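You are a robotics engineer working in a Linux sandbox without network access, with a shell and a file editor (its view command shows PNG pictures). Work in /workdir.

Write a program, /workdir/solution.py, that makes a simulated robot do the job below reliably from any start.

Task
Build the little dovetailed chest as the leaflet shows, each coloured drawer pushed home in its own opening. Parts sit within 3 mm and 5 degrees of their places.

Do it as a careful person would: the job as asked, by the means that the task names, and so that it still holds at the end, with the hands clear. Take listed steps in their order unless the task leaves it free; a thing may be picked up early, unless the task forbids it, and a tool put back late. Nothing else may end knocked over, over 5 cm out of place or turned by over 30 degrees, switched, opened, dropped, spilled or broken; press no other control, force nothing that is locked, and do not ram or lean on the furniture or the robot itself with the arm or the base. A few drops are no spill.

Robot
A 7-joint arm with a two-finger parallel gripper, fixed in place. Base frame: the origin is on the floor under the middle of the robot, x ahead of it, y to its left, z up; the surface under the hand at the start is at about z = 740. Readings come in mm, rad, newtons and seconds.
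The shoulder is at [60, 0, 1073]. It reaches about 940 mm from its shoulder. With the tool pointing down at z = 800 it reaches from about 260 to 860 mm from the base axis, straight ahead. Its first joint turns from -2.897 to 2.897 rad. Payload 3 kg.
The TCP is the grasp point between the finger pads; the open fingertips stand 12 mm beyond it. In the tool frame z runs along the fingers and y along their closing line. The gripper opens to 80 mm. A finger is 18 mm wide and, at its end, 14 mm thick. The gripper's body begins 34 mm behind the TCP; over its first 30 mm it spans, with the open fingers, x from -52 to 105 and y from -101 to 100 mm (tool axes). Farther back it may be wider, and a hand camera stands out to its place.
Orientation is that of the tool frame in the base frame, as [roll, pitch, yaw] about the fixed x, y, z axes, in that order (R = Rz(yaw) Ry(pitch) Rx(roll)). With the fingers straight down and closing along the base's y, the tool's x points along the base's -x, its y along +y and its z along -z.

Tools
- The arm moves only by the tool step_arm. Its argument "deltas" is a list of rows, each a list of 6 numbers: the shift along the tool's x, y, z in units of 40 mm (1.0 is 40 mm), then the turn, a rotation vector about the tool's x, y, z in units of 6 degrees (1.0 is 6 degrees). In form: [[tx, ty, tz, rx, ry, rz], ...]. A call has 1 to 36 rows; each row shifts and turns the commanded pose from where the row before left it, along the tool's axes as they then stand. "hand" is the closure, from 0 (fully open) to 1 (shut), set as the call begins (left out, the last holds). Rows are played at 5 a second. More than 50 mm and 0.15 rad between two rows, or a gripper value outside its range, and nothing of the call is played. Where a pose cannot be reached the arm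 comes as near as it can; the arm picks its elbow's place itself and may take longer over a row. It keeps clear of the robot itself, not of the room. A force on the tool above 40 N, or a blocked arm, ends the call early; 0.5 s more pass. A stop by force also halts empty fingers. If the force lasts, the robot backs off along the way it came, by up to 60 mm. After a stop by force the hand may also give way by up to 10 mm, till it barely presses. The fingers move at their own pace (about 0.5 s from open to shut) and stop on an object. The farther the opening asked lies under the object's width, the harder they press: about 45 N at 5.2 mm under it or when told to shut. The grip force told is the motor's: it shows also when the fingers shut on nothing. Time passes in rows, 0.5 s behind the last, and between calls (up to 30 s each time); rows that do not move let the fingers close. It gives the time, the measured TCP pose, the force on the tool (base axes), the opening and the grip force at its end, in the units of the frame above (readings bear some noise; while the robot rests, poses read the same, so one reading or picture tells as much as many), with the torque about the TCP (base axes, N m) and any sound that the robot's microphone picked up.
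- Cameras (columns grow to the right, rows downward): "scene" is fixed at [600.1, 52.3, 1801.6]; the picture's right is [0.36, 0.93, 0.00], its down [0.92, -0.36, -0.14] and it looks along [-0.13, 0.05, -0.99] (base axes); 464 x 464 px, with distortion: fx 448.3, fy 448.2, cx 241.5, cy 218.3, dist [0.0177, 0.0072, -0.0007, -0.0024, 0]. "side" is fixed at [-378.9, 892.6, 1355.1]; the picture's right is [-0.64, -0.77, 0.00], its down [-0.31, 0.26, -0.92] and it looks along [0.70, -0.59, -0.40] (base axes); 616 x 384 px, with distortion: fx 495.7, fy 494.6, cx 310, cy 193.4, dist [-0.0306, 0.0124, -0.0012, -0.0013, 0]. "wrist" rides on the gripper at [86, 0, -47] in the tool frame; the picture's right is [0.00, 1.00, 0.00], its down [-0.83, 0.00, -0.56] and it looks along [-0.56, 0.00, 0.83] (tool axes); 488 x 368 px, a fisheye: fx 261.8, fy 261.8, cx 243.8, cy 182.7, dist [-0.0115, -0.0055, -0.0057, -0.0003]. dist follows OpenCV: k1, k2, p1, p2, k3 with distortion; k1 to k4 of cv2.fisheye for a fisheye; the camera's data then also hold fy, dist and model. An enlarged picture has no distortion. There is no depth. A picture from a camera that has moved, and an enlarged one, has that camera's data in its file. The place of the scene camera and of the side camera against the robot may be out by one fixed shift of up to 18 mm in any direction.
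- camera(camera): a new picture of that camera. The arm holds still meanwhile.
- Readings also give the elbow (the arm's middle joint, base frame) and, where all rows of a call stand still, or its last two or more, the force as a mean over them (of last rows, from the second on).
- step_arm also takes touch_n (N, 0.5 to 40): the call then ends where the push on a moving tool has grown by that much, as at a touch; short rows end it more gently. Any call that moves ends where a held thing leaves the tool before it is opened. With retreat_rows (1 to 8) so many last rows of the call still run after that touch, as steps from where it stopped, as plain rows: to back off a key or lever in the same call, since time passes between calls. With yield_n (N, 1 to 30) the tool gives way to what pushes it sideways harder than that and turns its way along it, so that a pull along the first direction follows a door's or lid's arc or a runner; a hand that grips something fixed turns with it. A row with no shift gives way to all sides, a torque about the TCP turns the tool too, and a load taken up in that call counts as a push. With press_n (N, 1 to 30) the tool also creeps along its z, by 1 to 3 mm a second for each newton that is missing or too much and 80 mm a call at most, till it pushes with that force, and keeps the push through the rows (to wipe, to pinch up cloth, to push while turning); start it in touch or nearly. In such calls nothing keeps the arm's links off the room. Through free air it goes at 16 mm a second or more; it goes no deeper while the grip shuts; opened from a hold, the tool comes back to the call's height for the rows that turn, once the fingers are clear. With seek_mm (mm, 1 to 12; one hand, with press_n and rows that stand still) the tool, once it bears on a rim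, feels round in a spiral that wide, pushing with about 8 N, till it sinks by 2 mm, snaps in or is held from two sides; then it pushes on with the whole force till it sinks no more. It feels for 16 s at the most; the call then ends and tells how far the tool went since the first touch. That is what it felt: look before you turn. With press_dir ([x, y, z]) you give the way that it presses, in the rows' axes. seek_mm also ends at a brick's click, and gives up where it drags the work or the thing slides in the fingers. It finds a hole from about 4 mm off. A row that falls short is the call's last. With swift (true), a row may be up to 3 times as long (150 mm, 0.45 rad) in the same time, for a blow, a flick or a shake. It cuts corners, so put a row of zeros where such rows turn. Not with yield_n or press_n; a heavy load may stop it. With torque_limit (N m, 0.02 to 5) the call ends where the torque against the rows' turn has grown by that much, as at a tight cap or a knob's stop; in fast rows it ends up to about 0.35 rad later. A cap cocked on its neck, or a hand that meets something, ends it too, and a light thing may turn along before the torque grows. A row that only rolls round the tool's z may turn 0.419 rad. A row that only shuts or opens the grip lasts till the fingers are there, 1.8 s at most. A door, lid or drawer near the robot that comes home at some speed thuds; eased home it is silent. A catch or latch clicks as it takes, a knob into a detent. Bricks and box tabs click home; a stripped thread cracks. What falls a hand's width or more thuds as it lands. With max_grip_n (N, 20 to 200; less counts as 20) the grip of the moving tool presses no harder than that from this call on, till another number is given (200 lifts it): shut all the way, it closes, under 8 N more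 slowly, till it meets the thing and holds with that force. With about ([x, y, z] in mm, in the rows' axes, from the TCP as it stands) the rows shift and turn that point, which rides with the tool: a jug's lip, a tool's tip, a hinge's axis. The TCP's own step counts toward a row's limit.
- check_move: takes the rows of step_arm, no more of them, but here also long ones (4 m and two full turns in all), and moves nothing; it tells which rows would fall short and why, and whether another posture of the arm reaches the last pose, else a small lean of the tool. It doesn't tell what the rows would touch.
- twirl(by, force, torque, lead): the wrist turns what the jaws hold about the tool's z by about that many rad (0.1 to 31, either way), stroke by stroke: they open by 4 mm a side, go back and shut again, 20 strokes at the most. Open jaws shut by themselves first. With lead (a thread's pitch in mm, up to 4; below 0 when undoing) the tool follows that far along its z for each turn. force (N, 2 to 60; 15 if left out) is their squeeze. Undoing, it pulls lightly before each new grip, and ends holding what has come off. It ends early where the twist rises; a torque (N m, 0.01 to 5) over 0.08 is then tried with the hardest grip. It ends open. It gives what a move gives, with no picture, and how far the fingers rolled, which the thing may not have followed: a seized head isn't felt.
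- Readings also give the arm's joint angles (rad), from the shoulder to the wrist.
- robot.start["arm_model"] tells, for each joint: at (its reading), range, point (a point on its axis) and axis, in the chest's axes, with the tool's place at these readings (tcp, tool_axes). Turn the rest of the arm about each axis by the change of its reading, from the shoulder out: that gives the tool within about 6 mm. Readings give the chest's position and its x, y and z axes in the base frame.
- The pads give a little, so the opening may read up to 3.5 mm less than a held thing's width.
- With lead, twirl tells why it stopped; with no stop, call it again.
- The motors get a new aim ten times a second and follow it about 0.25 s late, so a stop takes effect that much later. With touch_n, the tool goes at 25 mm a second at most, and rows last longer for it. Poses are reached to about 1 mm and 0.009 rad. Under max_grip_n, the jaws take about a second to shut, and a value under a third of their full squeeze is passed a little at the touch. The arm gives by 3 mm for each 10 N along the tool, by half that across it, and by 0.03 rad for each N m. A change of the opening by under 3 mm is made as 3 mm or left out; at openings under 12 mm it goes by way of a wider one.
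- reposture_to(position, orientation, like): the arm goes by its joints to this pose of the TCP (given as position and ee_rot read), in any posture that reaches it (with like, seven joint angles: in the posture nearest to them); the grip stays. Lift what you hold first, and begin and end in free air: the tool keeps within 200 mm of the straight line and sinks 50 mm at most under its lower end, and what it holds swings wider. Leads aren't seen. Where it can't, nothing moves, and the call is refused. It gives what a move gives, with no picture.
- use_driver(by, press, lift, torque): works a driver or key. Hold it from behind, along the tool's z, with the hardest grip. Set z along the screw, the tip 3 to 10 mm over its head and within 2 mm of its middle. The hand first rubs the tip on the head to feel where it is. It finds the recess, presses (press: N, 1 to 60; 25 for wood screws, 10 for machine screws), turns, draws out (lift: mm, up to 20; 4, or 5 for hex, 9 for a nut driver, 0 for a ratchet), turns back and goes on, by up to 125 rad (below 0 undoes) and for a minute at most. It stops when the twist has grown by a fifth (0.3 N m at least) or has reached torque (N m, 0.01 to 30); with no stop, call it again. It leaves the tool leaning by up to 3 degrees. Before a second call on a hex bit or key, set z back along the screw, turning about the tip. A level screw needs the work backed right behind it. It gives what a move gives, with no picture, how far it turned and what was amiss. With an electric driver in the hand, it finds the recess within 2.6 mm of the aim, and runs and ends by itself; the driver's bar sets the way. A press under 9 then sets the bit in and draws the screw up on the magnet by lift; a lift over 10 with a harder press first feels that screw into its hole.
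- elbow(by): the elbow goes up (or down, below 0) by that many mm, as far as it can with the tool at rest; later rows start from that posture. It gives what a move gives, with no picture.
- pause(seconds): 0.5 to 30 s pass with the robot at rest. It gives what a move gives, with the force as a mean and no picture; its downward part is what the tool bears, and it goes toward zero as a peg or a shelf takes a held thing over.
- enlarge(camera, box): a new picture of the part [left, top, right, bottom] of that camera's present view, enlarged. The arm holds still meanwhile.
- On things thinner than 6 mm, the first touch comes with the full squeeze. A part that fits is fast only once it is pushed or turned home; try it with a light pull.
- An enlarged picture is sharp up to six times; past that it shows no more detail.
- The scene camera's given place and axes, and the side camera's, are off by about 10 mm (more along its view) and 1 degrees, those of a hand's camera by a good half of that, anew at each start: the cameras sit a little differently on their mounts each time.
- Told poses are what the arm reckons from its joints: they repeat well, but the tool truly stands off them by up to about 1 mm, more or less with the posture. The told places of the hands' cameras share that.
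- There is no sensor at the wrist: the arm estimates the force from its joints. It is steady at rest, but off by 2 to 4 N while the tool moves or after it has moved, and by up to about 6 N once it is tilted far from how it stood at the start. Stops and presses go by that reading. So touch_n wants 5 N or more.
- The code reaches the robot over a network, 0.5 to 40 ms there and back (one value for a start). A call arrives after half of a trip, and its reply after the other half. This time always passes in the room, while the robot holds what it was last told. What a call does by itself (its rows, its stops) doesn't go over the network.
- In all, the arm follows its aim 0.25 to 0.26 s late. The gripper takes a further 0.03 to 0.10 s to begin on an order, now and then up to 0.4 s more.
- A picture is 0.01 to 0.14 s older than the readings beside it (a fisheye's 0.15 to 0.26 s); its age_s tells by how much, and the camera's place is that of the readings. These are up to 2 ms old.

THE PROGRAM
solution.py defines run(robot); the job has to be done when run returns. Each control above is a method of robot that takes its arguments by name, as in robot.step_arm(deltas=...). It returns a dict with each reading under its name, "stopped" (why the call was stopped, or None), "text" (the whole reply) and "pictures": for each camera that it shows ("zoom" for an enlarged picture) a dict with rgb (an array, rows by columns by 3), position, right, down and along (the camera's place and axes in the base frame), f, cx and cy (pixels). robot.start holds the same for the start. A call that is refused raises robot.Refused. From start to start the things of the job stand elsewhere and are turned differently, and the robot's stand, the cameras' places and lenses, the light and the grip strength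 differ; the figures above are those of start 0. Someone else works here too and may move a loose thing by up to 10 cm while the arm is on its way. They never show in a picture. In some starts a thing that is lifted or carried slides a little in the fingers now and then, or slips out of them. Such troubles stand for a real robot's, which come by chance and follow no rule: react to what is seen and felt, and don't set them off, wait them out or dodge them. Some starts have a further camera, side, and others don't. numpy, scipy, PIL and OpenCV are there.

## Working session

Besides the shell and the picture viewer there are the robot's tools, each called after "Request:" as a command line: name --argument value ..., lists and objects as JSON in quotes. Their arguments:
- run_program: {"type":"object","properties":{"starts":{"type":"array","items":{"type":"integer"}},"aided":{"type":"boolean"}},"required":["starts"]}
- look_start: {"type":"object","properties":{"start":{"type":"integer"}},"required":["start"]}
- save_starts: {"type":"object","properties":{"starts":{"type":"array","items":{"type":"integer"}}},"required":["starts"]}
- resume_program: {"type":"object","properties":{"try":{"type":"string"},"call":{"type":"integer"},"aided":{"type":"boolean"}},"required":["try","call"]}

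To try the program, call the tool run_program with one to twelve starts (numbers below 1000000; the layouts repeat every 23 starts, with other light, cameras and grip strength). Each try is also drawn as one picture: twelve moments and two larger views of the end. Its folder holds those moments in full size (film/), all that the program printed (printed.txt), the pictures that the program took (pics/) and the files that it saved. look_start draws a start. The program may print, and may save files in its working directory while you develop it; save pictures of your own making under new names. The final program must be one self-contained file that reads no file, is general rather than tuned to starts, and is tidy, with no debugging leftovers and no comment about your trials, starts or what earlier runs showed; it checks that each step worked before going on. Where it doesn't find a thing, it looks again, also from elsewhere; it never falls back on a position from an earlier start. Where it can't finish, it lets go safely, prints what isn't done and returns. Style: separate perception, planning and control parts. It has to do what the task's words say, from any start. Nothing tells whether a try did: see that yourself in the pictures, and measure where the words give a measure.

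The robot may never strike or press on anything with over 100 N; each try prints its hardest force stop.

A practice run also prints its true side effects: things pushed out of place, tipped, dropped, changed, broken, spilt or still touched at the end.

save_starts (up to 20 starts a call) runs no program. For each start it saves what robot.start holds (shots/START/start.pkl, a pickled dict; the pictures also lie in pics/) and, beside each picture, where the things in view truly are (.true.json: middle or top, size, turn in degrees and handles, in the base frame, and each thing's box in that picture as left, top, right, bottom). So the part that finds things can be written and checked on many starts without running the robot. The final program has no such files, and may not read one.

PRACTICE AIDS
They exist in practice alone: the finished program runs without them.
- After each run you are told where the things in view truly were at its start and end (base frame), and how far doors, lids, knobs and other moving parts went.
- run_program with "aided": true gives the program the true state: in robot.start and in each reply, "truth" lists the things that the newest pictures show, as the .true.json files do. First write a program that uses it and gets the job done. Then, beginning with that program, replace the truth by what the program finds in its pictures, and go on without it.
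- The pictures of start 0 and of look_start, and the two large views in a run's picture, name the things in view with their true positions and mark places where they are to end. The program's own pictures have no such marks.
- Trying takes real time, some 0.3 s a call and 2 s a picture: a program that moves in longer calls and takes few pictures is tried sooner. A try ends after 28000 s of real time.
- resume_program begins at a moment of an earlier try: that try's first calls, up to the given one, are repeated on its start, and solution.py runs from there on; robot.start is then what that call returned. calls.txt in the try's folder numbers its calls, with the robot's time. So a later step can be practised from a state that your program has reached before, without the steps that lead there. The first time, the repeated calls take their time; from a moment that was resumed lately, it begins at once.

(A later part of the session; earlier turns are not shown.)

Request:
run_program --starts '[0]' --aided true

```text
start 0: the program ran to its end; ended at 0 s after 15 calls; force stops 0; side effects: none; picture: runs/004_start0/film.png
truly, at the start (base frame, mm): chest base middle [590.0, 64.0, 753.0], turned 150.0 degrees; chest side middle [592.0, 469.0, 803.0], turned 76.0 degrees; chest side middle [576.0, 407.0, 803.0], turned -104.0 degrees; chest back panel middle [491.0, 444.0, 791.0], turned -104.0 degrees; chest divider middle [376.0, 349.0, 772.0], turned -104.0 degrees; chest shelf middle [386.0, 478.0, 772.0], turned 25.0 degrees; chest top middle [564.0, 293.0, 768.0], turned -90.0 degrees; red brad drawer middle [617.0, -244.0, 769.0], turned 167.0 degrees; yellow brad drawer middle [449.0, -117.0, 769.0], turned 22.0 degrees; blue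 brad drawer middle [463.0, -297.0, 766.0], turned -112.0 degrees; green brad drawer middle [601.0, -120.0, 769.0], turned -175.0 degrees; drawer board middle [499.0, -184.0, 745.0], turned -100.0 degrees; carcase board middle [482.0, 400.0, 751.0], turned -104.0 degrees; chest leaflet middle [827.0, 134.0, 873.0], turned -88.0 degrees
truly, at the end (base frame, mm): chest base middle [590.0, 64.0, 753.0], turned 150.0 degrees; chest side middle [592.0, 469.0, 803.0], turned 76.0 degrees; chest side middle [576.0, 407.0, 803.0], turned -104.0 degrees; chest back panel middle [491.0, 444.0, 791.0], turned -104.0 degrees; chest divider middle [376.0, 349.0, 772.0], turned -104.0 degrees; chest shelf middle [386.0, 478.0, 772.0], turned 25.0 degrees; chest top middle [564.0, 293.0, 768.0], turned -90.0 degrees; red brad drawer middle [617.0, -244.0, 769.0], turned 167.0 degrees; yellow brad drawer middle [449.0, -117.0, 769.0], turned 22.0 degrees; blue brad drawer middle [463.0, -297.0, 766.0], turned -112.0 degrees; green brad drawer middle [601.0, -120.0, 769.0], turned -175.0 degrees; drawer board middle [499.0, -184.0, 745.0], turned -100.0 degrees; carcase board middle [482.0, 400.0, 751.0], turned -104.0 degrees; chest leaflet middle [827.0, 134.0, 873.0], turned -88.0 degrees
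.588 , -0.4019]), 'f': 2520.6, 'cx': 665.0, 'cy': -288.8, 'age_s': 0.04, 'rgb': (385, 616, 3)}
6.98 times; it has an f, cx and cy of its own
{'position': array([-378.9,  892.6, 1355.1]), 'right': array([-0.6422, -0.7665,  0.    ]), 'down': array([-0.3081,  0.2581, -0.9157]), 'along': array([ 0.7019, -0.588 , -0.4019]), 'f': 3460.7, 'cx': 272.7, 'cy': 93.7, 'age_s': 0.037, 'rgb': (385, 616, 3)}
5.11 times; it has an f, cx and cy of its own
{'position': array([-378.9,  892.6, 1355.1]), 'right': array([-0.6422, -0.7665,  0.    ]), 'down': array([-0.3081,  0.2581, -0.9157]), 'along': array([ 0.7019, -0.588 , -0.4019]), 'f': 2531.6, 'cx': -127.7, 'cy': 209.6, 'age_s': 0.023, 'rgb': (385, 616, 3)}
4.88 times; it has an f, cx and cy of its own
{'position': array([ 600.1,   52.3, 1801.6]), 'right': array([0.3606, 0.9327, 0.    ]), 'down': array([ 0.9234, -0.357 , -0.1412]), 'along': array([-0.1317,  0.0509, -0.99  ]), 'f': 2188.3, 'cx': 275.6, 'cy': -32.7, 'age_s': 0.036, 'rgb': (464, 464, 3)}
5.15 times; it has an f, cx and cy of its own
{'position': array([ 600.1,   52.3, 1801.6]), 'right': array([0.3606, 0.9327, 0.    ]), 'down': array([ 0.9234, -0.357 , -0.1412]), 'along': array([-0.1317,  0.0509, -0.99  ]), 'f': 2309.0, 'cx': -172.6, 'cy': 223.0, 'age_s': 0.023, 'rgb': (464, 464, 3)}
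5.80 times; it has an f, cx and cy of its own
{'position': array([ 600.1,   52.3, 1801.6]), 'right': array([0.3606, 0.9327, 0.    ]), 'down': array([ 0.9234, -0.357 , -0.1412]), 'along': array([-0.1317,  0.0509, -0.99  ]), 'f': 2600.7, 'cx': -571.6, 'cy': 308.9, 'age_s': 0.019, 'rgb': (464, 464, 3)}
4.42 times; it has an f, cx and cy of its own
{'position': array([ 600.1,   52.3, 1801.6]), 'right': array([0.3606, 0.9327, 0.    ]), 'down': array([ 0.9234, -0.357 , -0.1412]), 'along': array([-0.1317,  0.0509, -0.99  ]), 'f': 1981.3, 'cx': -236.6, 'cy': 566.4, 'age_s': 0.039, 'rgb': (464, 464, 3)}
3.10 times; it has an f, cx and cy of its own
{'position': array([ 600.1,   52.3, 1801.6]), 'right': array([0.3606, 0.9327, 0.    ]), 'down': array([ 0.9234, -0.357 , -0.1412]), 'along': array([-0.1317,  0.0509, -0.99  ]), 'f': 1388.9, 'cx': 621.4, 'cy': 25.6, 'age_s': 0.026, 'rgb': (464, 464, 3)}
1.82 times; it has an f, cx and cy of its own
{'position': array([ 600.1,   52.3, 1801.6]), 'right': array([0.3606, 0.9327, 0.    ]), 'down': array([ 0.9234, -0.357 , -0.1412]), 'along': array([-0.1317,  0.0509, -0.99  ]), 'f': 816.5, 'cx': 84.4, 'cy': 14.7, 'age_s': 0.046, 'rgb': (464, 464, 3)}
```

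```bash
cd /workdir; ls runs/004_start0 runs/004_start0/*/; cat runs/004_start0/calls.txt; cat > mont.py <<'E'
import sys,cv2,numpy as np
def mont(files,out,cols=2,scale=1.0):
    ims=[cv2.imread(f) if isinstance(f,str) else f for f in files]
    ims=[cv2.resize(i,None,fx=scale,fy=scale,interpolation=cv2.INTER_CUBIC if scale>1 else cv2.INTER_AREA) for i in ims]
    h=max(i.shape[0] for i in ims);w=max(i.shape[1] for i in ims)
    rows=(len(ims)+cols-1)//cols
    M=np.zeros((rows*h,cols*w,3),np.uint8)
    for k,i in enumerate(ims):
        M[(k//cols)*h:(k//cols)*h+i.shape[0],(k%cols)*w:(k%cols)*w+i.shape[1]]=i
    cv2.imwrite(out,M)
if __name__=='__main__':
    mont(sys.argv[4:],sys.argv[1],int(sys.argv[2]),float(sys.argv[3]))
E
mkdir -p v; P=runs/004_start0/pics; ls $P/*zoom*.png | head -20
```

```text
runs/004_start0:
calls.txt
film
film.png
pics
printed.txt
solution.py

runs/004_start0/film/:
00_0s.png
01_0s.png
02_0s.png
03_0s.png
04_0s.png
05_0s.png
06_0s.png
07_0s.png
08_0s.png
09_0s.png
10_0s.png
11_0s.png

runs/004_start0/pics/:
000_scene.json
000_scene.png
000_side.json
000_side.png
000_wrist.json
000_wrist.png
001_zoom.json
001_zoom.png
002_zoom.json
002_zoom.png
003_zoom.json
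003_zoom.png
004_zoom.json
004_zoom.png
005_zoom.json
005_zoom.png
006_zoom.json
006_zoom.png
007_zoom.json
007_zoom.png
008_zoom.json
008_zoom.png
009_zoom.json
009_zoom.png
010_zoom.json
010_zoom.png
011_zoom.json
011_zoom.png
012_zoom.json
012_zoom.png
013_zoom.json
013_zoom.png
014_zoom.json
014_zoom.png
015_zoom.json
015_zoom.png
1 0.0 s enlarge
2 0.1 s enlarge
3 0.1 s enlarge
4 0.1 s enlarge
5 0.1 s enlarge
6 0.1 s enlarge
7 0.2 s enlarge
8 0.2 s enlarge
9 0.2 s enlarge
10 0.2 s enlarge
11 0.2 s enlarge
12 0.3 s enlarge
13 0.3 s enlarge
14 0.3 s enlarge
15 0.3 s enlarge
runs/004_start0/pics/001_zoom.png
runs/004_start0/pics/002_zoom.png
runs/004_start0/pics/003_zoom.png
runs/004_start0/pics/004_zoom.png
runs/004_start0/pics/005_zoom.png
runs/004_start0/pics/006_zoom.png
runs/004_start0/pics/007_zoom.png
runs/004_start0/pics/008_zoom.png
runs/004_start0/pics/009_zoom.png
runs/004_start0/pics/010_zoom.png
runs/004_start0/pics/011_zoom.png
runs/004_start0/pics/012_zoom.png
runs/004_start0/pics/013_zoom.png
runs/004_start0/pics/014_zoom.png
runs/004_start0/pics/015_zoom.png
```

```bash
cd /workdir; P=runs/004_start0/pics; python3 mont.py v/a.png 2 1 $P/00[1-6]_zoom.png; python3 mont.py v/b.png 2 1 $P/00[7-9]_zoom.png;  python3 mont.py v/c.png 3 1 $P/01[0-5]_zoom.png
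```

```text
(no output)
```

View /workdir/v/a.png

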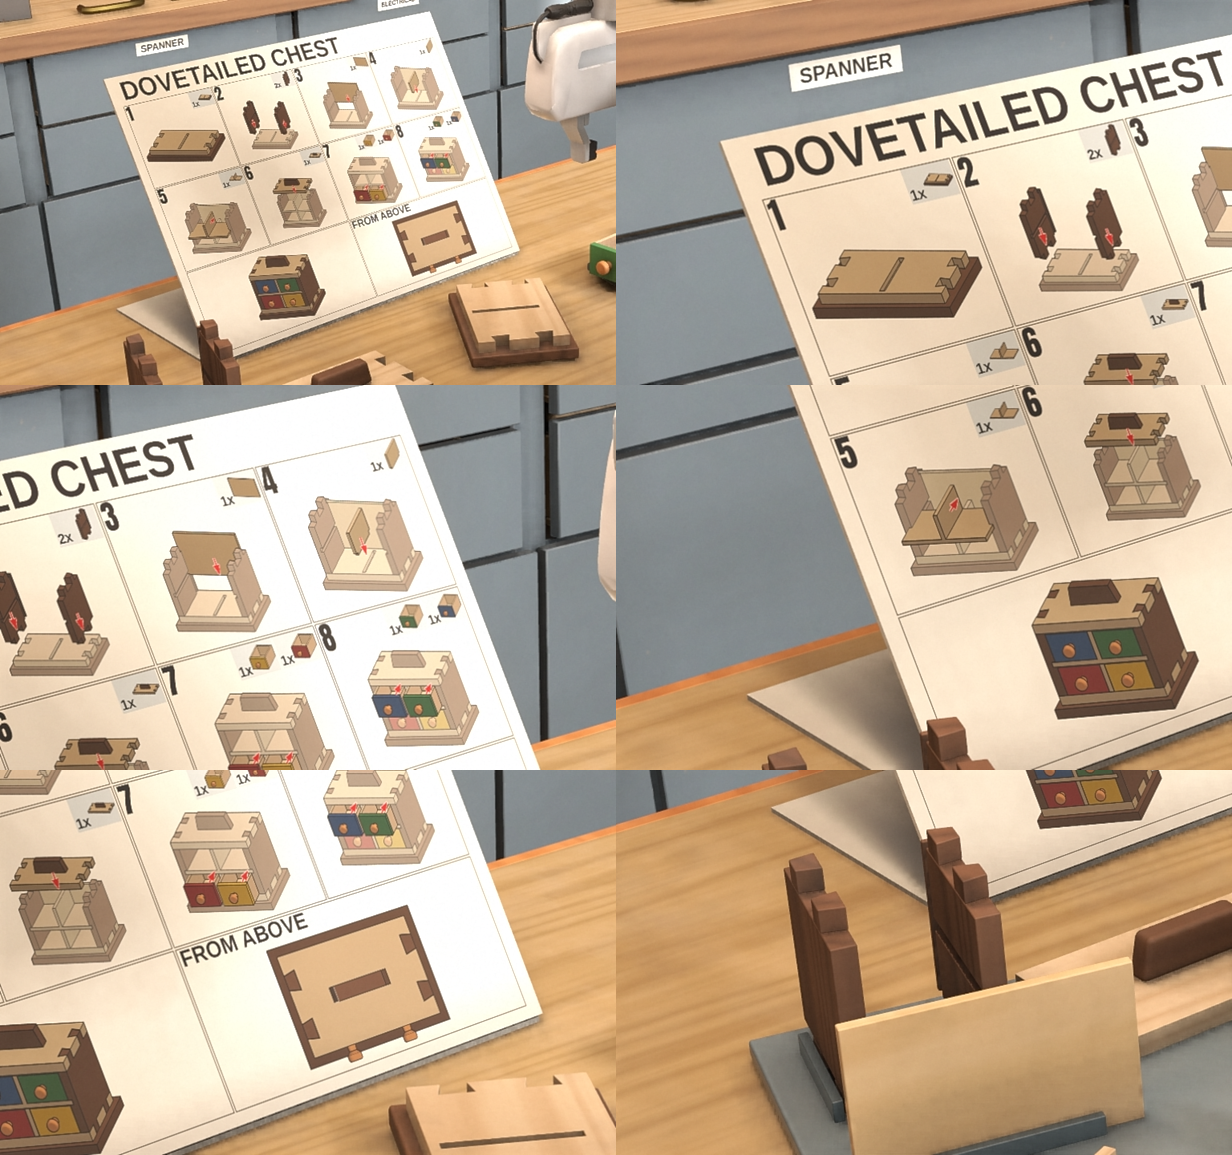

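View /workdir/v/b.png

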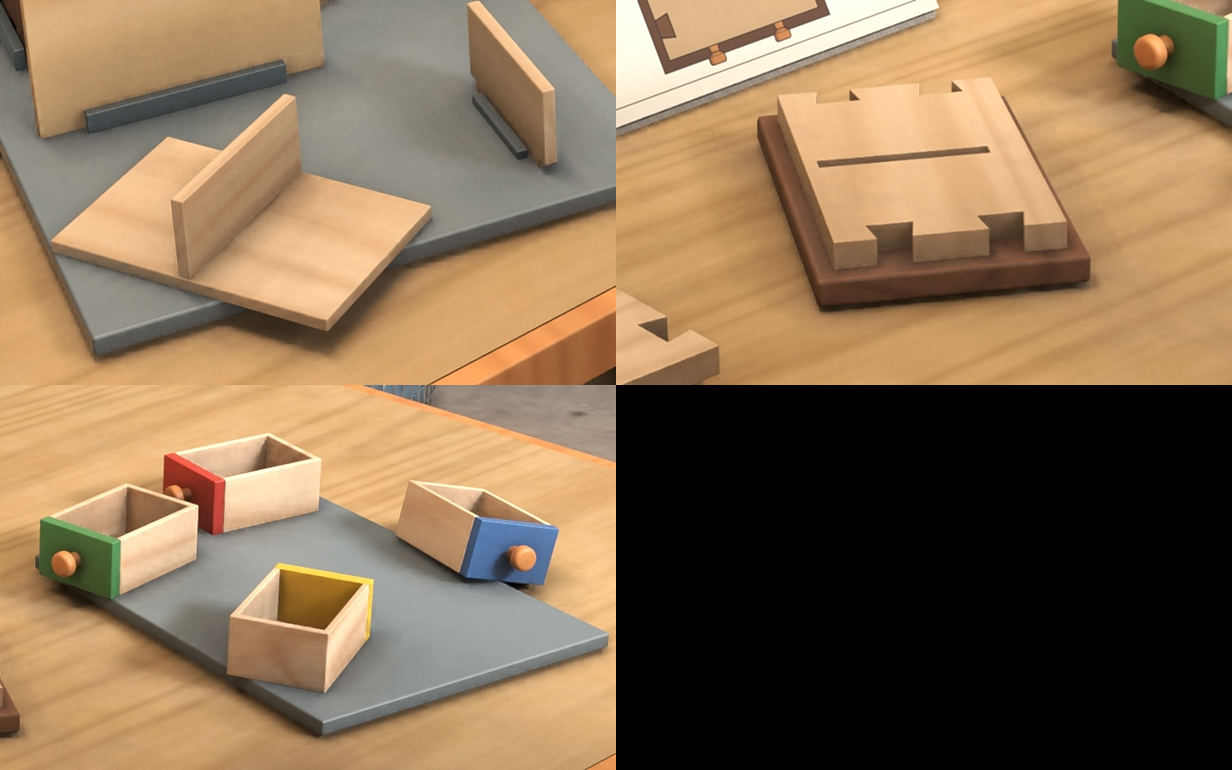

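View /workdir/v/c.png

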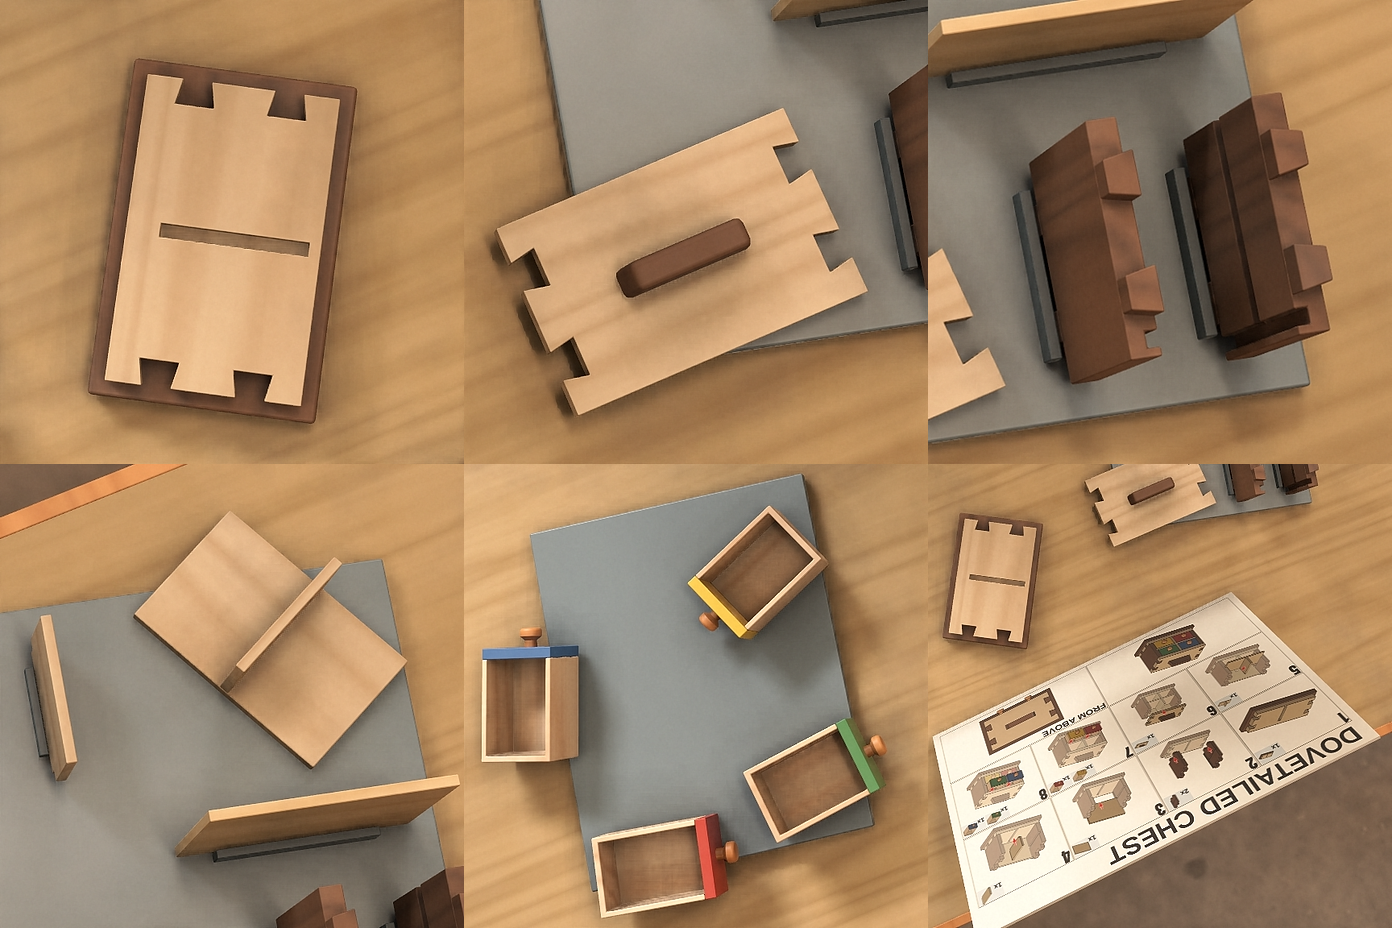

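```bash
cd /workdir; python3 mont.py v/a.png 4 0.9 $(for i in 0 1 2 3 4 5 6 7 8 9 10 11; do echo shots/$i/pics/000_scene.png; done); python3 mont.py v/b.png 4 0.9 $(for i in 12 13 14 15 16 17 18 19 20 21 22; do echo shots/$i/pics/000_scene.png; done)
```

```text
(no output)
```

View /workdir/v/a.png

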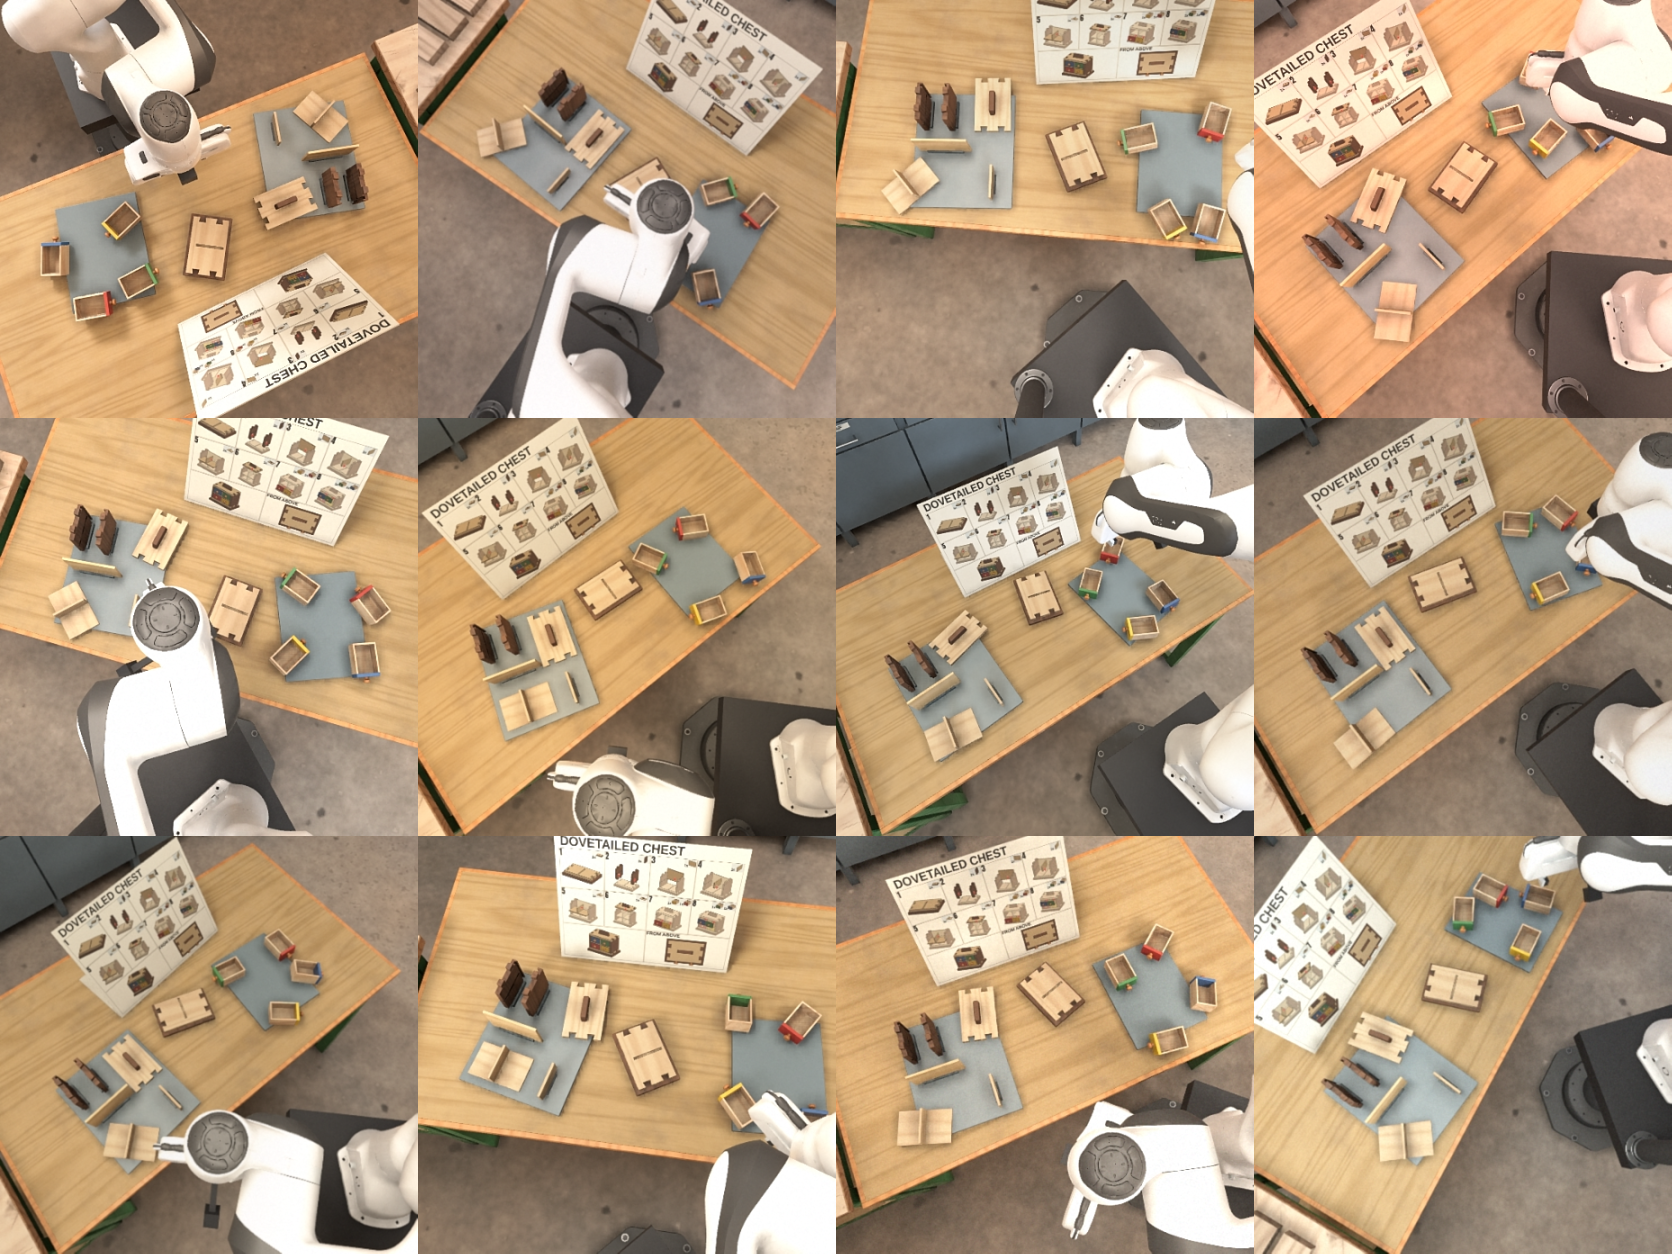

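View /workdir/v/b.png

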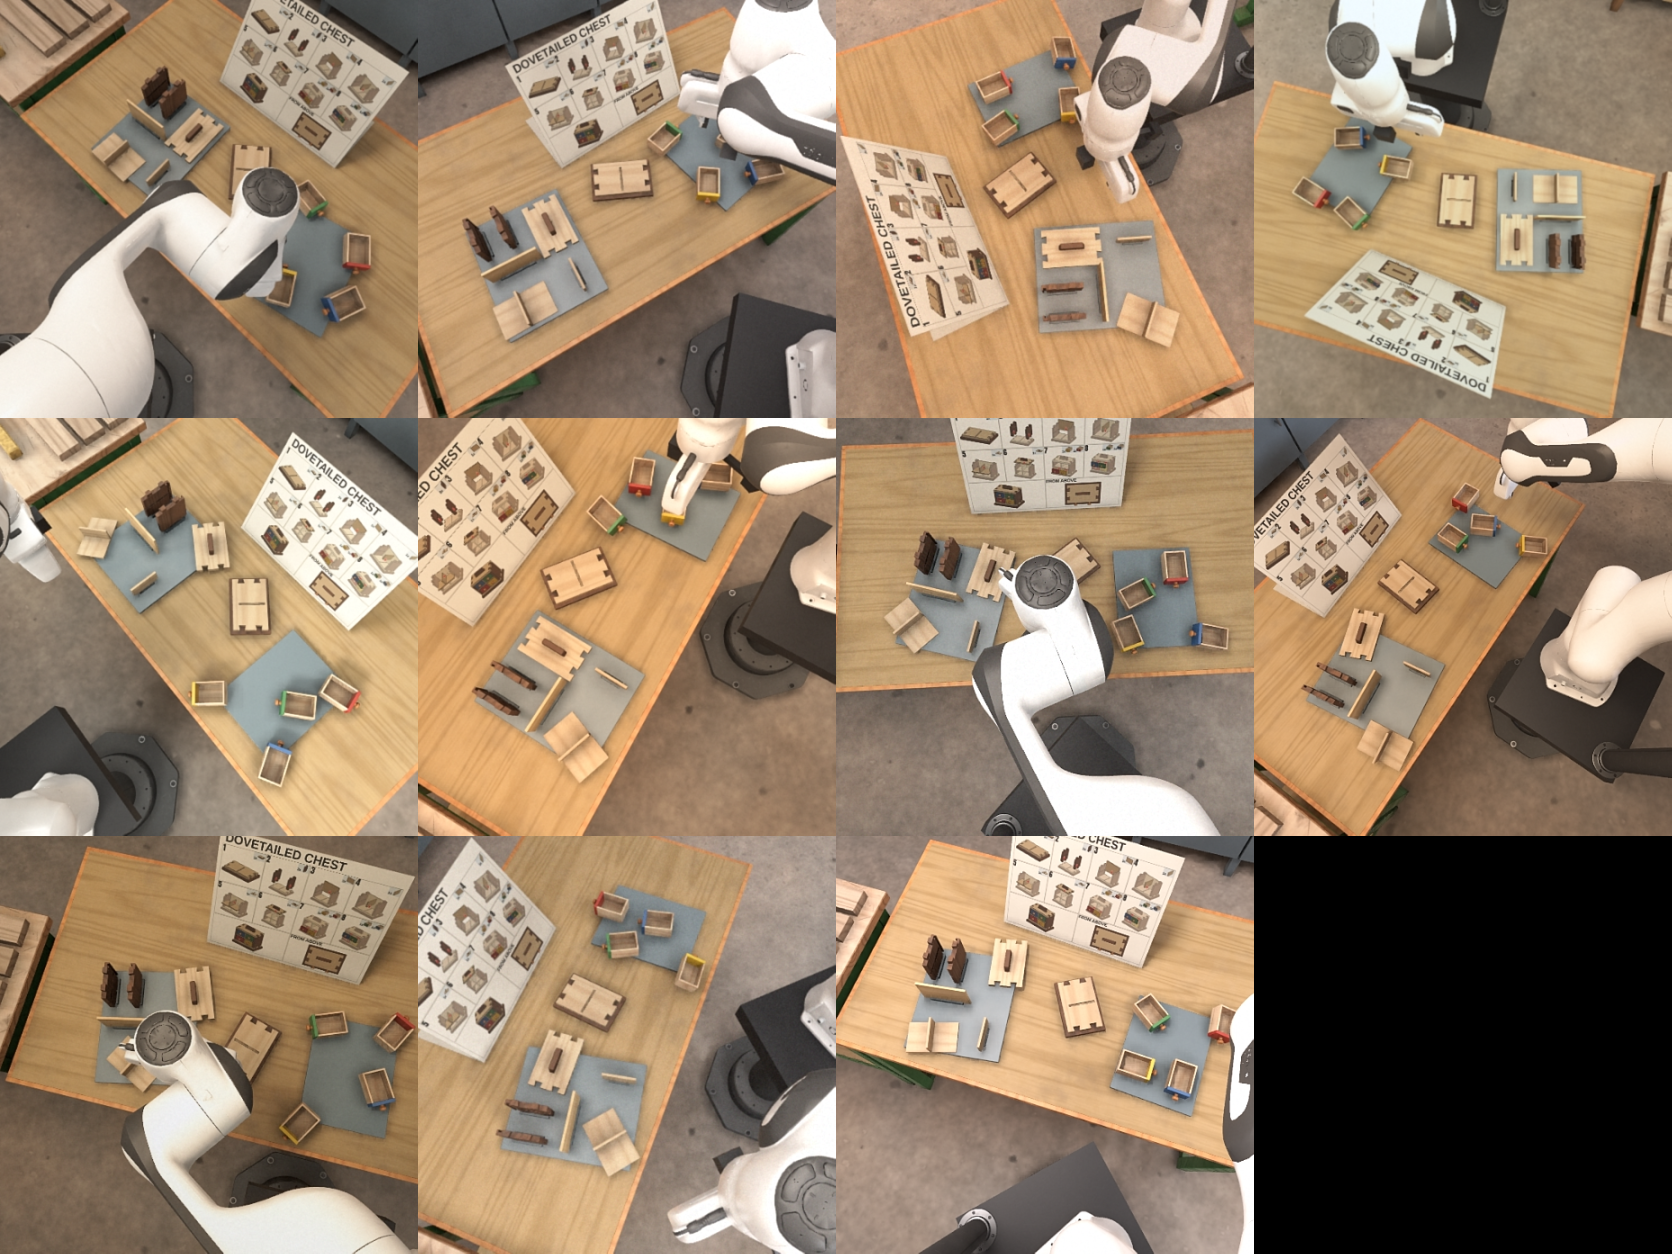

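```bash
cd /workdir; cat > xlib.py <<'E'
import numpy as np, time
from scipy.spatial.transform import Rotation as Rot
def pose(r): return np.array(r['position'],float), Rot.from_euler('xyz',r['ee_rot']).as_matrix()
def toolR(yaw,lean=0.):
    # yaw: direction in which the camera looks (deg); lean outward (deg)
    R0=np.diag([-1.,1,-1])
    return Rot.from_euler('z',yaw,degrees=True).as_matrix()@Rot.from_euler('y',-lean,degrees=True).as_matrix()@R0
class Arm:
    def __init__(s,robot):
        s.robot=robot; s.r=robot.start; s.p,s.R=pose(s.r)
    def rows(s,p,R,step=30.,ang=0.12):
        rv=Rot.from_matrix(s.R.T@R).as_rotvec()
        n=int(max(1,np.ceil(np.linalg.norm(p-s.p)/step),np.ceil(np.linalg.norm(rv)/ang)))
        out=[];Rc=s.R
        for i in range(n):
            out.append(list(Rc.T@(p-s.p)/n/40)+list(np.degrees(rv/n)/6))
            Rc=Rc@Rot.from_rotvec(rv/n).as_matrix()
        return out
    def go(s,p,R=None,step=30.,ang=0.12,**kw):
        p=np.array(p,float); R=s.R if R is None else R
        rows=s.rows(p,R,step,ang)
        while rows:
            t=time.time()
            s.r=s.robot.step_arm(deltas=rows[:36],**kw); rows=rows[36:]
            if s.r['stopped']: break
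        pm,Rm=pose(s.r)
        print('go',p.round(2),'err',(pm-p).round(2),np.degrees(Rot.from_matrix(Rm@R.T).as_rotvec()).round(2),'F',s.r['contact_force'],'gap',s.r['finger_gap'],s.r['finger_force'],s.r['stopped'],'t',s.r['t'],'real %.1f'%(time.time()-t))
        s.p,s.R=(p,R) if not s.r['stopped'] else (pm,Rm)
        return s.r
    def campose(s,target,yaw,elev,dist):
        # camera looks at target, elev = angle from vertical
        R=toolR(yaw,elev-34.3)
        along=R@np.array([-0.564,0,0.826])
        c=np.array(target)-along*dist
        return c-R@np.array([86,0,-47.]),R
E
cat > solution.py <<'E'
import sys; sys.path.insert(0,'/workdir')
E
cat xlib.py > solution.py; cat >> solution.py <<'E'
def run(robot):
    a=Arm(robot)
    print([k for k in dir(robot) if not k.startswith('_')])
    r=a.go(a.p+[0,0,30]); print(r['text']); print(r.keys(), list(r['pictures']))
    print(r.get('truth'))
    for i in range(3): a.go(a.p)
    for i in range(3): a.go(a.p+[0.3,0,0])
    # leaflet
    p,R=a.campose([827,134,873],2,60,330); a.go(p,R)
    t=time.time(); r=robot.camera(camera='wrist'); print(time.time()-t, r.keys(), r['text'])
    for box in [[100,90,250,200],[240,90,390,200],[100,170,250,280],[240,170,390,280]]:
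        t=time.time();r=robot.enlarge(camera='wrist',box=box); print(time.time()-t,r['text'],{k:(v if k!='rgb' else v.shape) for k,v in r['pictures']['zoom'].items()})
    for yaw,el in [(0,10),(60,34),(-30,34),(-100,34),(150,34)]:
        p,R=a.campose([590,64,766],yaw,el,240); a.go(p,R)
        print(a.r['joint angles'])
        r=robot.camera(camera='wrist')
        r=robot.enlarge(camera='wrist',box=[244-110,183-83,244+110,183+83])
E
```

```text
(no output)
```

Request:
run_program --starts '[0]' --aided true

```text
start 0: the program ran to its end; ended at 21 s after 28 calls; force stops 0; side effects: none; picture: runs/005_start0/film.png
truly, at the start (base frame, mm): chest base middle [590.0, 64.0, 753.0], turned 150.0 degrees; chest side middle [592.0, 469.0, 803.0], turned 76.0 degrees; chest side middle [576.0, 407.0, 803.0], turned -104.0 degrees; chest back panel middle [491.0, 444.0, 791.0], turned -104.0 degrees; chest divider middle [376.0, 349.0, 772.0], turned -104.0 degrees; chest shelf middle [386.0, 478.0, 772.0], turned 25.0 degrees; chest top middle [564.0, 293.0, 768.0], turned -90.0 degrees; red brad drawer middle [617.0, -244.0, 769.0], turned 167.0 degrees; yellow brad drawer middle [449.0, -117.0, 769.0], turned 22.0 degrees; blue brad drawer middle [463.0, -297.0, 766.0], turned -112.0 degrees; green brad drawer middle [601.0, -120.0, 769.0], turned -175.0 degrees; drawer board middle [499.0, -184.0, 745.0], turned -100.0 degrees; carcase board middle [482.0, 400.0, 751.0], turned -104.0 degrees; chest leaflet middle [827.0, 134.0, 873.0], turned -88.0 degrees
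truly, at the end (base frame, mm): chest base middle [590.0, 64.0, 753.0], turned 150.0 degrees; chest side middle [592.0, 469.0, 803.0], turned 76.0 degrees; chest side middle [576.0, 407.0, 803.0], turned -104.0 degrees; chest back panel middle [491.0, 444.0, 791.0], turned -104.0 degrees; chest divider middle [376.0, 349.0, 772.0], turned -104.0 degrees; chest shelf middle [386.0, 478.0, 772.0], turned 25.0 degrees; chest top middle [564.0, 293.0, 768.0], turned -90.0 degrees; red brad drawer middle [617.0, -244.0, 769.0], turned 167.0 degrees; yellow brad drawer middle [449.0, -117.0, 769.0], turned 22.0 degrees; blue brad drawer middle [463.0, -297.0, 766.0], turned -112.0 degrees; green brad drawer middle [601.0, -120.0, 769.0], turned -175.0 degrees; chest leaflet middle [827.0, 134.0, 873.0], turned -88.0 degrees; drawer board middle [499.0, -184.0, 745.0], turned -100.0 degrees; carcase board middle [482.0, 400.0, 751.0], turned -104.0 degrees
419.4   80.1 1025.1] err [0.2 0.4 0.3] [0. 0. 0.] F [0.4, 1.5, 0.2] gap 80.0 0.1 None t 5.0 real 0.4
go [ 639.07  127.44 1032.85] err [ 0.53  0.86 -0.45] [-0.09  0.09 -0.06] F [-1.2, 0.6, -0.4] gap 80.0 0.1 None t 7.1 real 1.2
0.7050116062164307 dict_keys(['stopped', 'text', 'taken', 'truth', 'pictures']) taken
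0.419619083404541 2.76 times; it has an f, cx and cy of its own {'position': array([ 542.4,  124.7, 1037.6]), 'right': array([-3.400e-02,  9.994e-01, -4.000e-04]), 'down': array([0.5014, 0.0174, 0.8651]), 'along': array([ 0.8646,  0.0292, -0.5018]), 'f': 723.8, 'cx': 469.8, 'cy': 368.4, 'age_s': 0.25, 'rgb': (488, 488, 3)}
0.4073350429534912 2.75 times; it has an f, cx and cy of its own {'position': array([ 542.4,  124.6, 1037.6]), 'right': array([-3.400e-02,  9.994e-01, -3.000e-04]), 'down': array([0.5013, 0.0173, 0.8652]), 'along': array([ 0.8647,  0.0293, -0.5016]), 'f': 719.5, 'cx': 10.7, 'cy': 368.3, 'age_s': 0.236, 'rgb': (488, 488, 3)}
0.5144960880279541 2.75 times; it has an f, cx and cy of its own {'position': array([ 542.3,  124.6, 1037.5]), 'right': array([-3.400e-02,  9.994e-01, -2.000e-04]), 'down': array([0.5011, 0.0172, 0.8652]), 'along': array([ 0.8647,  0.0293, -0.5015]), 'f': 720.0, 'cx': 469.9, 'cy': 104.3, 'age_s': 0.256, 'rgb': (488, 488, 3)}
0.4516732692718506 2.73 times; it has an f, cx and cy of its own {'position': array([ 542.3,  124.6, 1037.5]), 'right': array([-3.400e-02,  9.994e-01, -1.000e-04]), 'down': array([0.501 , 0.0171, 0.8653]), 'along': array([ 0.8648,  0.0294, -0.5013]), 'f': 715.3, 'cx': 10.7, 'cy': 104.5, 'age_s': 0.253, 'rgb': (488, 488, 3)}
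go [607.25  64.   924.15] err [0.05 0.1  0.35] [-0.08 -0.12 -0.17] F [0.2, 0.5, -0.2] gap 80.0 0.1 None t 9.3 real 1.3
[0.072, 0.424, 0.035, 1.829, 0.03, 1.309, 0.096]
go [565.72  21.94 917.5 ] err [ 0.08 -0.24  0.4 ] [-0.05 -0.34  0.14] F [-0.4, 0.8, -0.1] gap 80.0 0.0 None t 11.9 real 1.7
[-0.068, 0.113, 0.112, 2.37, -0.03, 0.656, -0.983]
go [547.94  88.28 917.5 ] err [-0.54  0.12 -0.2 ] [-0.19  0.09  0.  ] F [-1.0, 1.3, -0.9] gap 80.0 0.0 None t 15.3 real 2.1
[0.101, 0.089, 0.077, 2.402, -0.009, 0.656, 0.71]
go [598.43 111.83 917.5 ] err [ 0.17  0.07 -0.5 ] [-0.02 -0.02 -0.19] F [0.0, 0.3, -0.7] gap 80.0 0.0 None t 18.0 real 1.7
[0.222, 0.223, -0.019, 2.215, 0.014, 0.703, 1.943]
go [632.06  39.72 917.5 ] err [-16.26  35.08  -1.3 ] [-5.000e-02 -2.200e-01  5.383e+01] F [-0.6, 0.0, -1.2] gap 80.0 0.1 None t 21.3 real 1.9
[1.414, 1.475, -1.637, 2.066, 1.463, 1.578, 2.07]
```

```bash
cd /workdir; head -c 6000 runs/005_start0/printed.txt | cut -c1-600; ls runs/005_start0/pics | grep png | tr '\n' ' '; cat runs/005_start0/calls.txt | head -40
```

```text
['Refused', 'start']
go [ 418.5   80.1 1025.1] err [-0.5  0.   0.4] [0. 0. 0.] F [-0.2, 1.7, 0.8] gap 80.0 0.1 None t 0.7 real 0.6
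t: 0.7
position: [418.0, 80.1, 1025.5]
ee_rot: [-3.142, 0.002, 3.14]
contact_force: [-0.2, 1.7, 0.8]
ft_torque: [-0.28, 0.15, -0.05]
finger_gap: 80.0
finger_force: 0.1
joint angles: [0.211, -0.508, 0.009, 2.702, 0.003, 0.946, 0.22]
elbow: [-19.9, -16.1, 1389.2]
joints allow a turn about the tool's z of: [2.618, -4.712]
chest position: [0.0, 0.1, 1072.9]
chest axes: [[1.0, 0.0, 0.0], [0.0, 1.0, 0.0], [0.0, 0.0, 1.0]]
dict_keys(['stopped', 'text', 't', 'position', 'ee_rot', 'contact_force', 'ft_torque', 'finger_gap', 'finger_force', 'joint angles', 'elbow', "joints allow a turn about the tool's z of", 'chest position', 'chest axes', 'truth', 'pictures']) []
[{'name': 'chest base', 'centre': [590.0, 64.0, 753.0], 'size': [160.0, 108.0, 26.0], 'yaw': 150.0, 'tilt': 0, 'foot_top_z': [740.0, 766.0]}, {'name': 'chest side', 'centre': [592.0, 469.0, 803.0], 'size': [12.0, 92.0, 103.0], 'yaw': 76.0, 'tilt': 180, 'foot_top_z': [751.0, 854.0]}, {'name': 'chest side', 'centre': [576.0, 407.0, 803.0], 'size': [12.0, 92.0, 103.0], 'yaw': -104.0, 'tilt': 0, 'foot_top_z': [751.0, 854.0]}, {'name': 'chest back panel', 'centre': [491.0, 444.0, 791.0], 'size': [129.0, 6.0, 80.0], 'yaw': -104.0, 'tilt': 0, 'foot_top_z': [751.0, 830.0]}, {'name': 'chest divider', '
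go [ 418.5   80.1 1025.1] err [-0.4  0.   0.3] [0. 0. 0.] F [0.4, 1.9, 0.8] gap 80.0 0.0 None t 1.5 real 0.5
go [ 418.5   80.1 1025.1] err [-0.4  0.   0.3] [0. 0. 0.] F [0.2, 2.1, 0.8] gap 80.0 0.0 None t 2.2 real 0.4
go [ 418.5   80.1 1025.1] err [-0.4  0.   0.3] [0. 0. 0.] F [0.1, 1.9, 0.6] gap 80.0 0.0 None t 2.9 real 0.4
go [ 418.8   80.1 1025.1] err [-0.7  0.   0.3] [0. 0. 0.] F [0.1, 2.0, 0.6] gap 80.0 0.1 None t 3.6 real 0.5
go [ 419.1   80.1 1025.1] err [0.5 0.4 0.3] [0. 0. 0.] F [0.2, 1.6, 0.5] gap 80.0 0.1 None t 4.3 real 0.4
go [ 419.4   80.1 1025.1] err [0.2 0.4 0.3] [0. 0. 0.] F [0.4, 1.5, 0.2] gap 80.0 0.1 None t 5.0 real 0.4
go [ 639.07  127.44 1032.85] err [ 0.53  0.86 -0.45] [-0.09  0.09 -0.06] F [-1.2, 0.6, -0.4] gap 80.0 0.1 None t 7.1 real 1.2
0.7050116062164307 dict_keys(['stopped', 'text', 'taken', 'truth', 'pictures']) taken
0.419619083404541 2.76 times; it has an f, cx and cy of its own {'position': array([ 542.4,  124.7, 1037.6]), 'right': array([-3.400e-02,  9.994e-01, -4.000e-04]), 'down': array([0.5014, 0.0174, 0.8651]), 'along': array([ 0.8646,  0.0292, -0.5018]), 'f': 723.8, 'cx': 469.8, 'cy': 368.4, 'age_s': 0.25, 'rgb': (488, 488, 3)}
0.4073350429534912 2.75 times; it has an f, cx and cy of its own {'position': array([ 542.4,  124.6, 1037.6]), 'right': array([-3.400e-02,  9.994e-01, -3.000e-04]), 'down': array([0.5013, 0.0173, 0.8652]), 'along': array([ 0.8647,  0.0293, -0.5016]), 'f': 719.5, 'cx': 10.7, 'cy': 368.3, 'age_s': 0.236, 'rgb': (488, 488, 3)}
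0.5144960880279541 2.75 times; it has an f, cx and cy of its own {'position': array([ 542.3,  124.6, 1037.5]), 'right': array([-3.400e-02,  9.994e-01, -2.000e-04]), 'down': array([0.5011, 0.0172, 0.8652]), 'along': array([ 0.8647,  0.0293, -0.5015]), 'f': 720.0, 'cx': 469.9, 'cy': 104.3, 'age_s': 0.256, 'rgb': (488, 488, 3)}
0.4516732692718506 2.73 times; it has an f, cx and cy of its own {'position': array([ 542.3,  124.6, 1037.5]), 'right': array([-3.400e-02,  9.994e-01, -1.000e-04]), 'down': array([0.501 , 0.0171, 0.8653]), 'along': array([ 0.8648,  0.0294, -0.5013]), 'f': 715.3, 'cx': 10.7, 'cy': 104.5, 'age_s': 0.253, 'rgb': (488, 488, 3)}
go [607.25  64.   924.15] err [0.05 0.1  0.35] [-0.08 -0.12 -0.17] F [0.2, 0.5, -0.2] gap 80.0 0.1 None t 9.3 real 1.3
[0.072, 0.424, 0.035, 1.829, 0.03, 1.309, 0.096]
go [565.72  21.94 917.5 ] err [ 0.08 -0.24  0.4 ] [-0.05 -0.34  0.14] F [-0.4, 0.8, -0.1] gap 80.0 0.0 None t 11.9 real 1.7
[-0.068, 0.113, 0.112, 2.37, -0.03, 0.656, -0.983]
go [547.94  88.28 917.5 ] err [-0.54  0.12 -0.2 ] [-0.19  0.09  0.  ] F [-1.0, 1.3, -0.9] gap 80.0 0.0 None t 15.3 real 2.1
[0.101, 0.089, 0.077, 2.402, -0.009, 0.656, 0.71]
go [598.43 111.83 917.5 ] err [ 0.17  0.07 -0.5 ] [-0.02 -0.02 -0.19] F [0.0, 0.3, -0.7] gap 80.0 0.0 None t 18.0 real 1.7
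[0.222, 0.223, -0.019, 2.215, 0.014, 0.703, 1.943]
go [632.06  39.72 917.5 ] err [-16.26  35.08  -1.3 ] [-5.000e-02 -2.200e-01  5.383e+01] F [-0.6, 0.0, -1.2] gap 80.0 0.1 None t 21.3 real 1.9
[1.414, 1.475, -1.637, 2.066, 1.463, 1.578, 2.07]
000_scene.png 000_side.png 000_wrist.png 010_wrist.png 011_zoom.png 012_zoom.png 013_zoom.png 014_zoom.png 016_wrist.png 017_zoom.png 020_wrist.png 021_zoom.png 023_wrist.png 024_zoom.png 027_wrist.png 028_zoom.png 030_wrist.png 031_zoom.png 1 0.7 s step_arm
2 1.5 s step_arm
3 2.2 s step_arm
4 2.9 s step_arm
5 3.6 s step_arm
6 4.3 s step_arm
7 5.0 s step_arm
8 7.1 s step_arm
9 7.2 s camera
10 7.2 s enlarge
11 7.2 s enlarge
12 7.2 s enlarge
13 7.2 s enlarge
14 9.3 s step_arm
15 9.4 s camera
16 9.4 s enlarge
17 11.9 s step_arm
18 11.9 s camera
19 11.9 s enlarge
20 15.3 s step_arm
21 15.3 s camera
22 15.3 s enlarge
23 18.0 s step_arm
24 18.0 s camera
25 18.0 s enlarge
26 21.3 s step_arm
27 21.3 s camera
28 21.3 s enlarge
```

```bash
cd /workdir; P=runs/005_start0/pics; python3 mont.py v/a.png 3 1 $P/010_wrist.png $P/01[1-4]_zoom.png; python3 mont.py v/b.png 4 1 $P/016_wrist.png $P/017_zoom.png $P/020_wrist.png $P/021_zoom.png $P/023_wrist.png $P/024_zoom.png $P/027_wrist.png $P/028_zoom.png
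```

```text
(no output)
```

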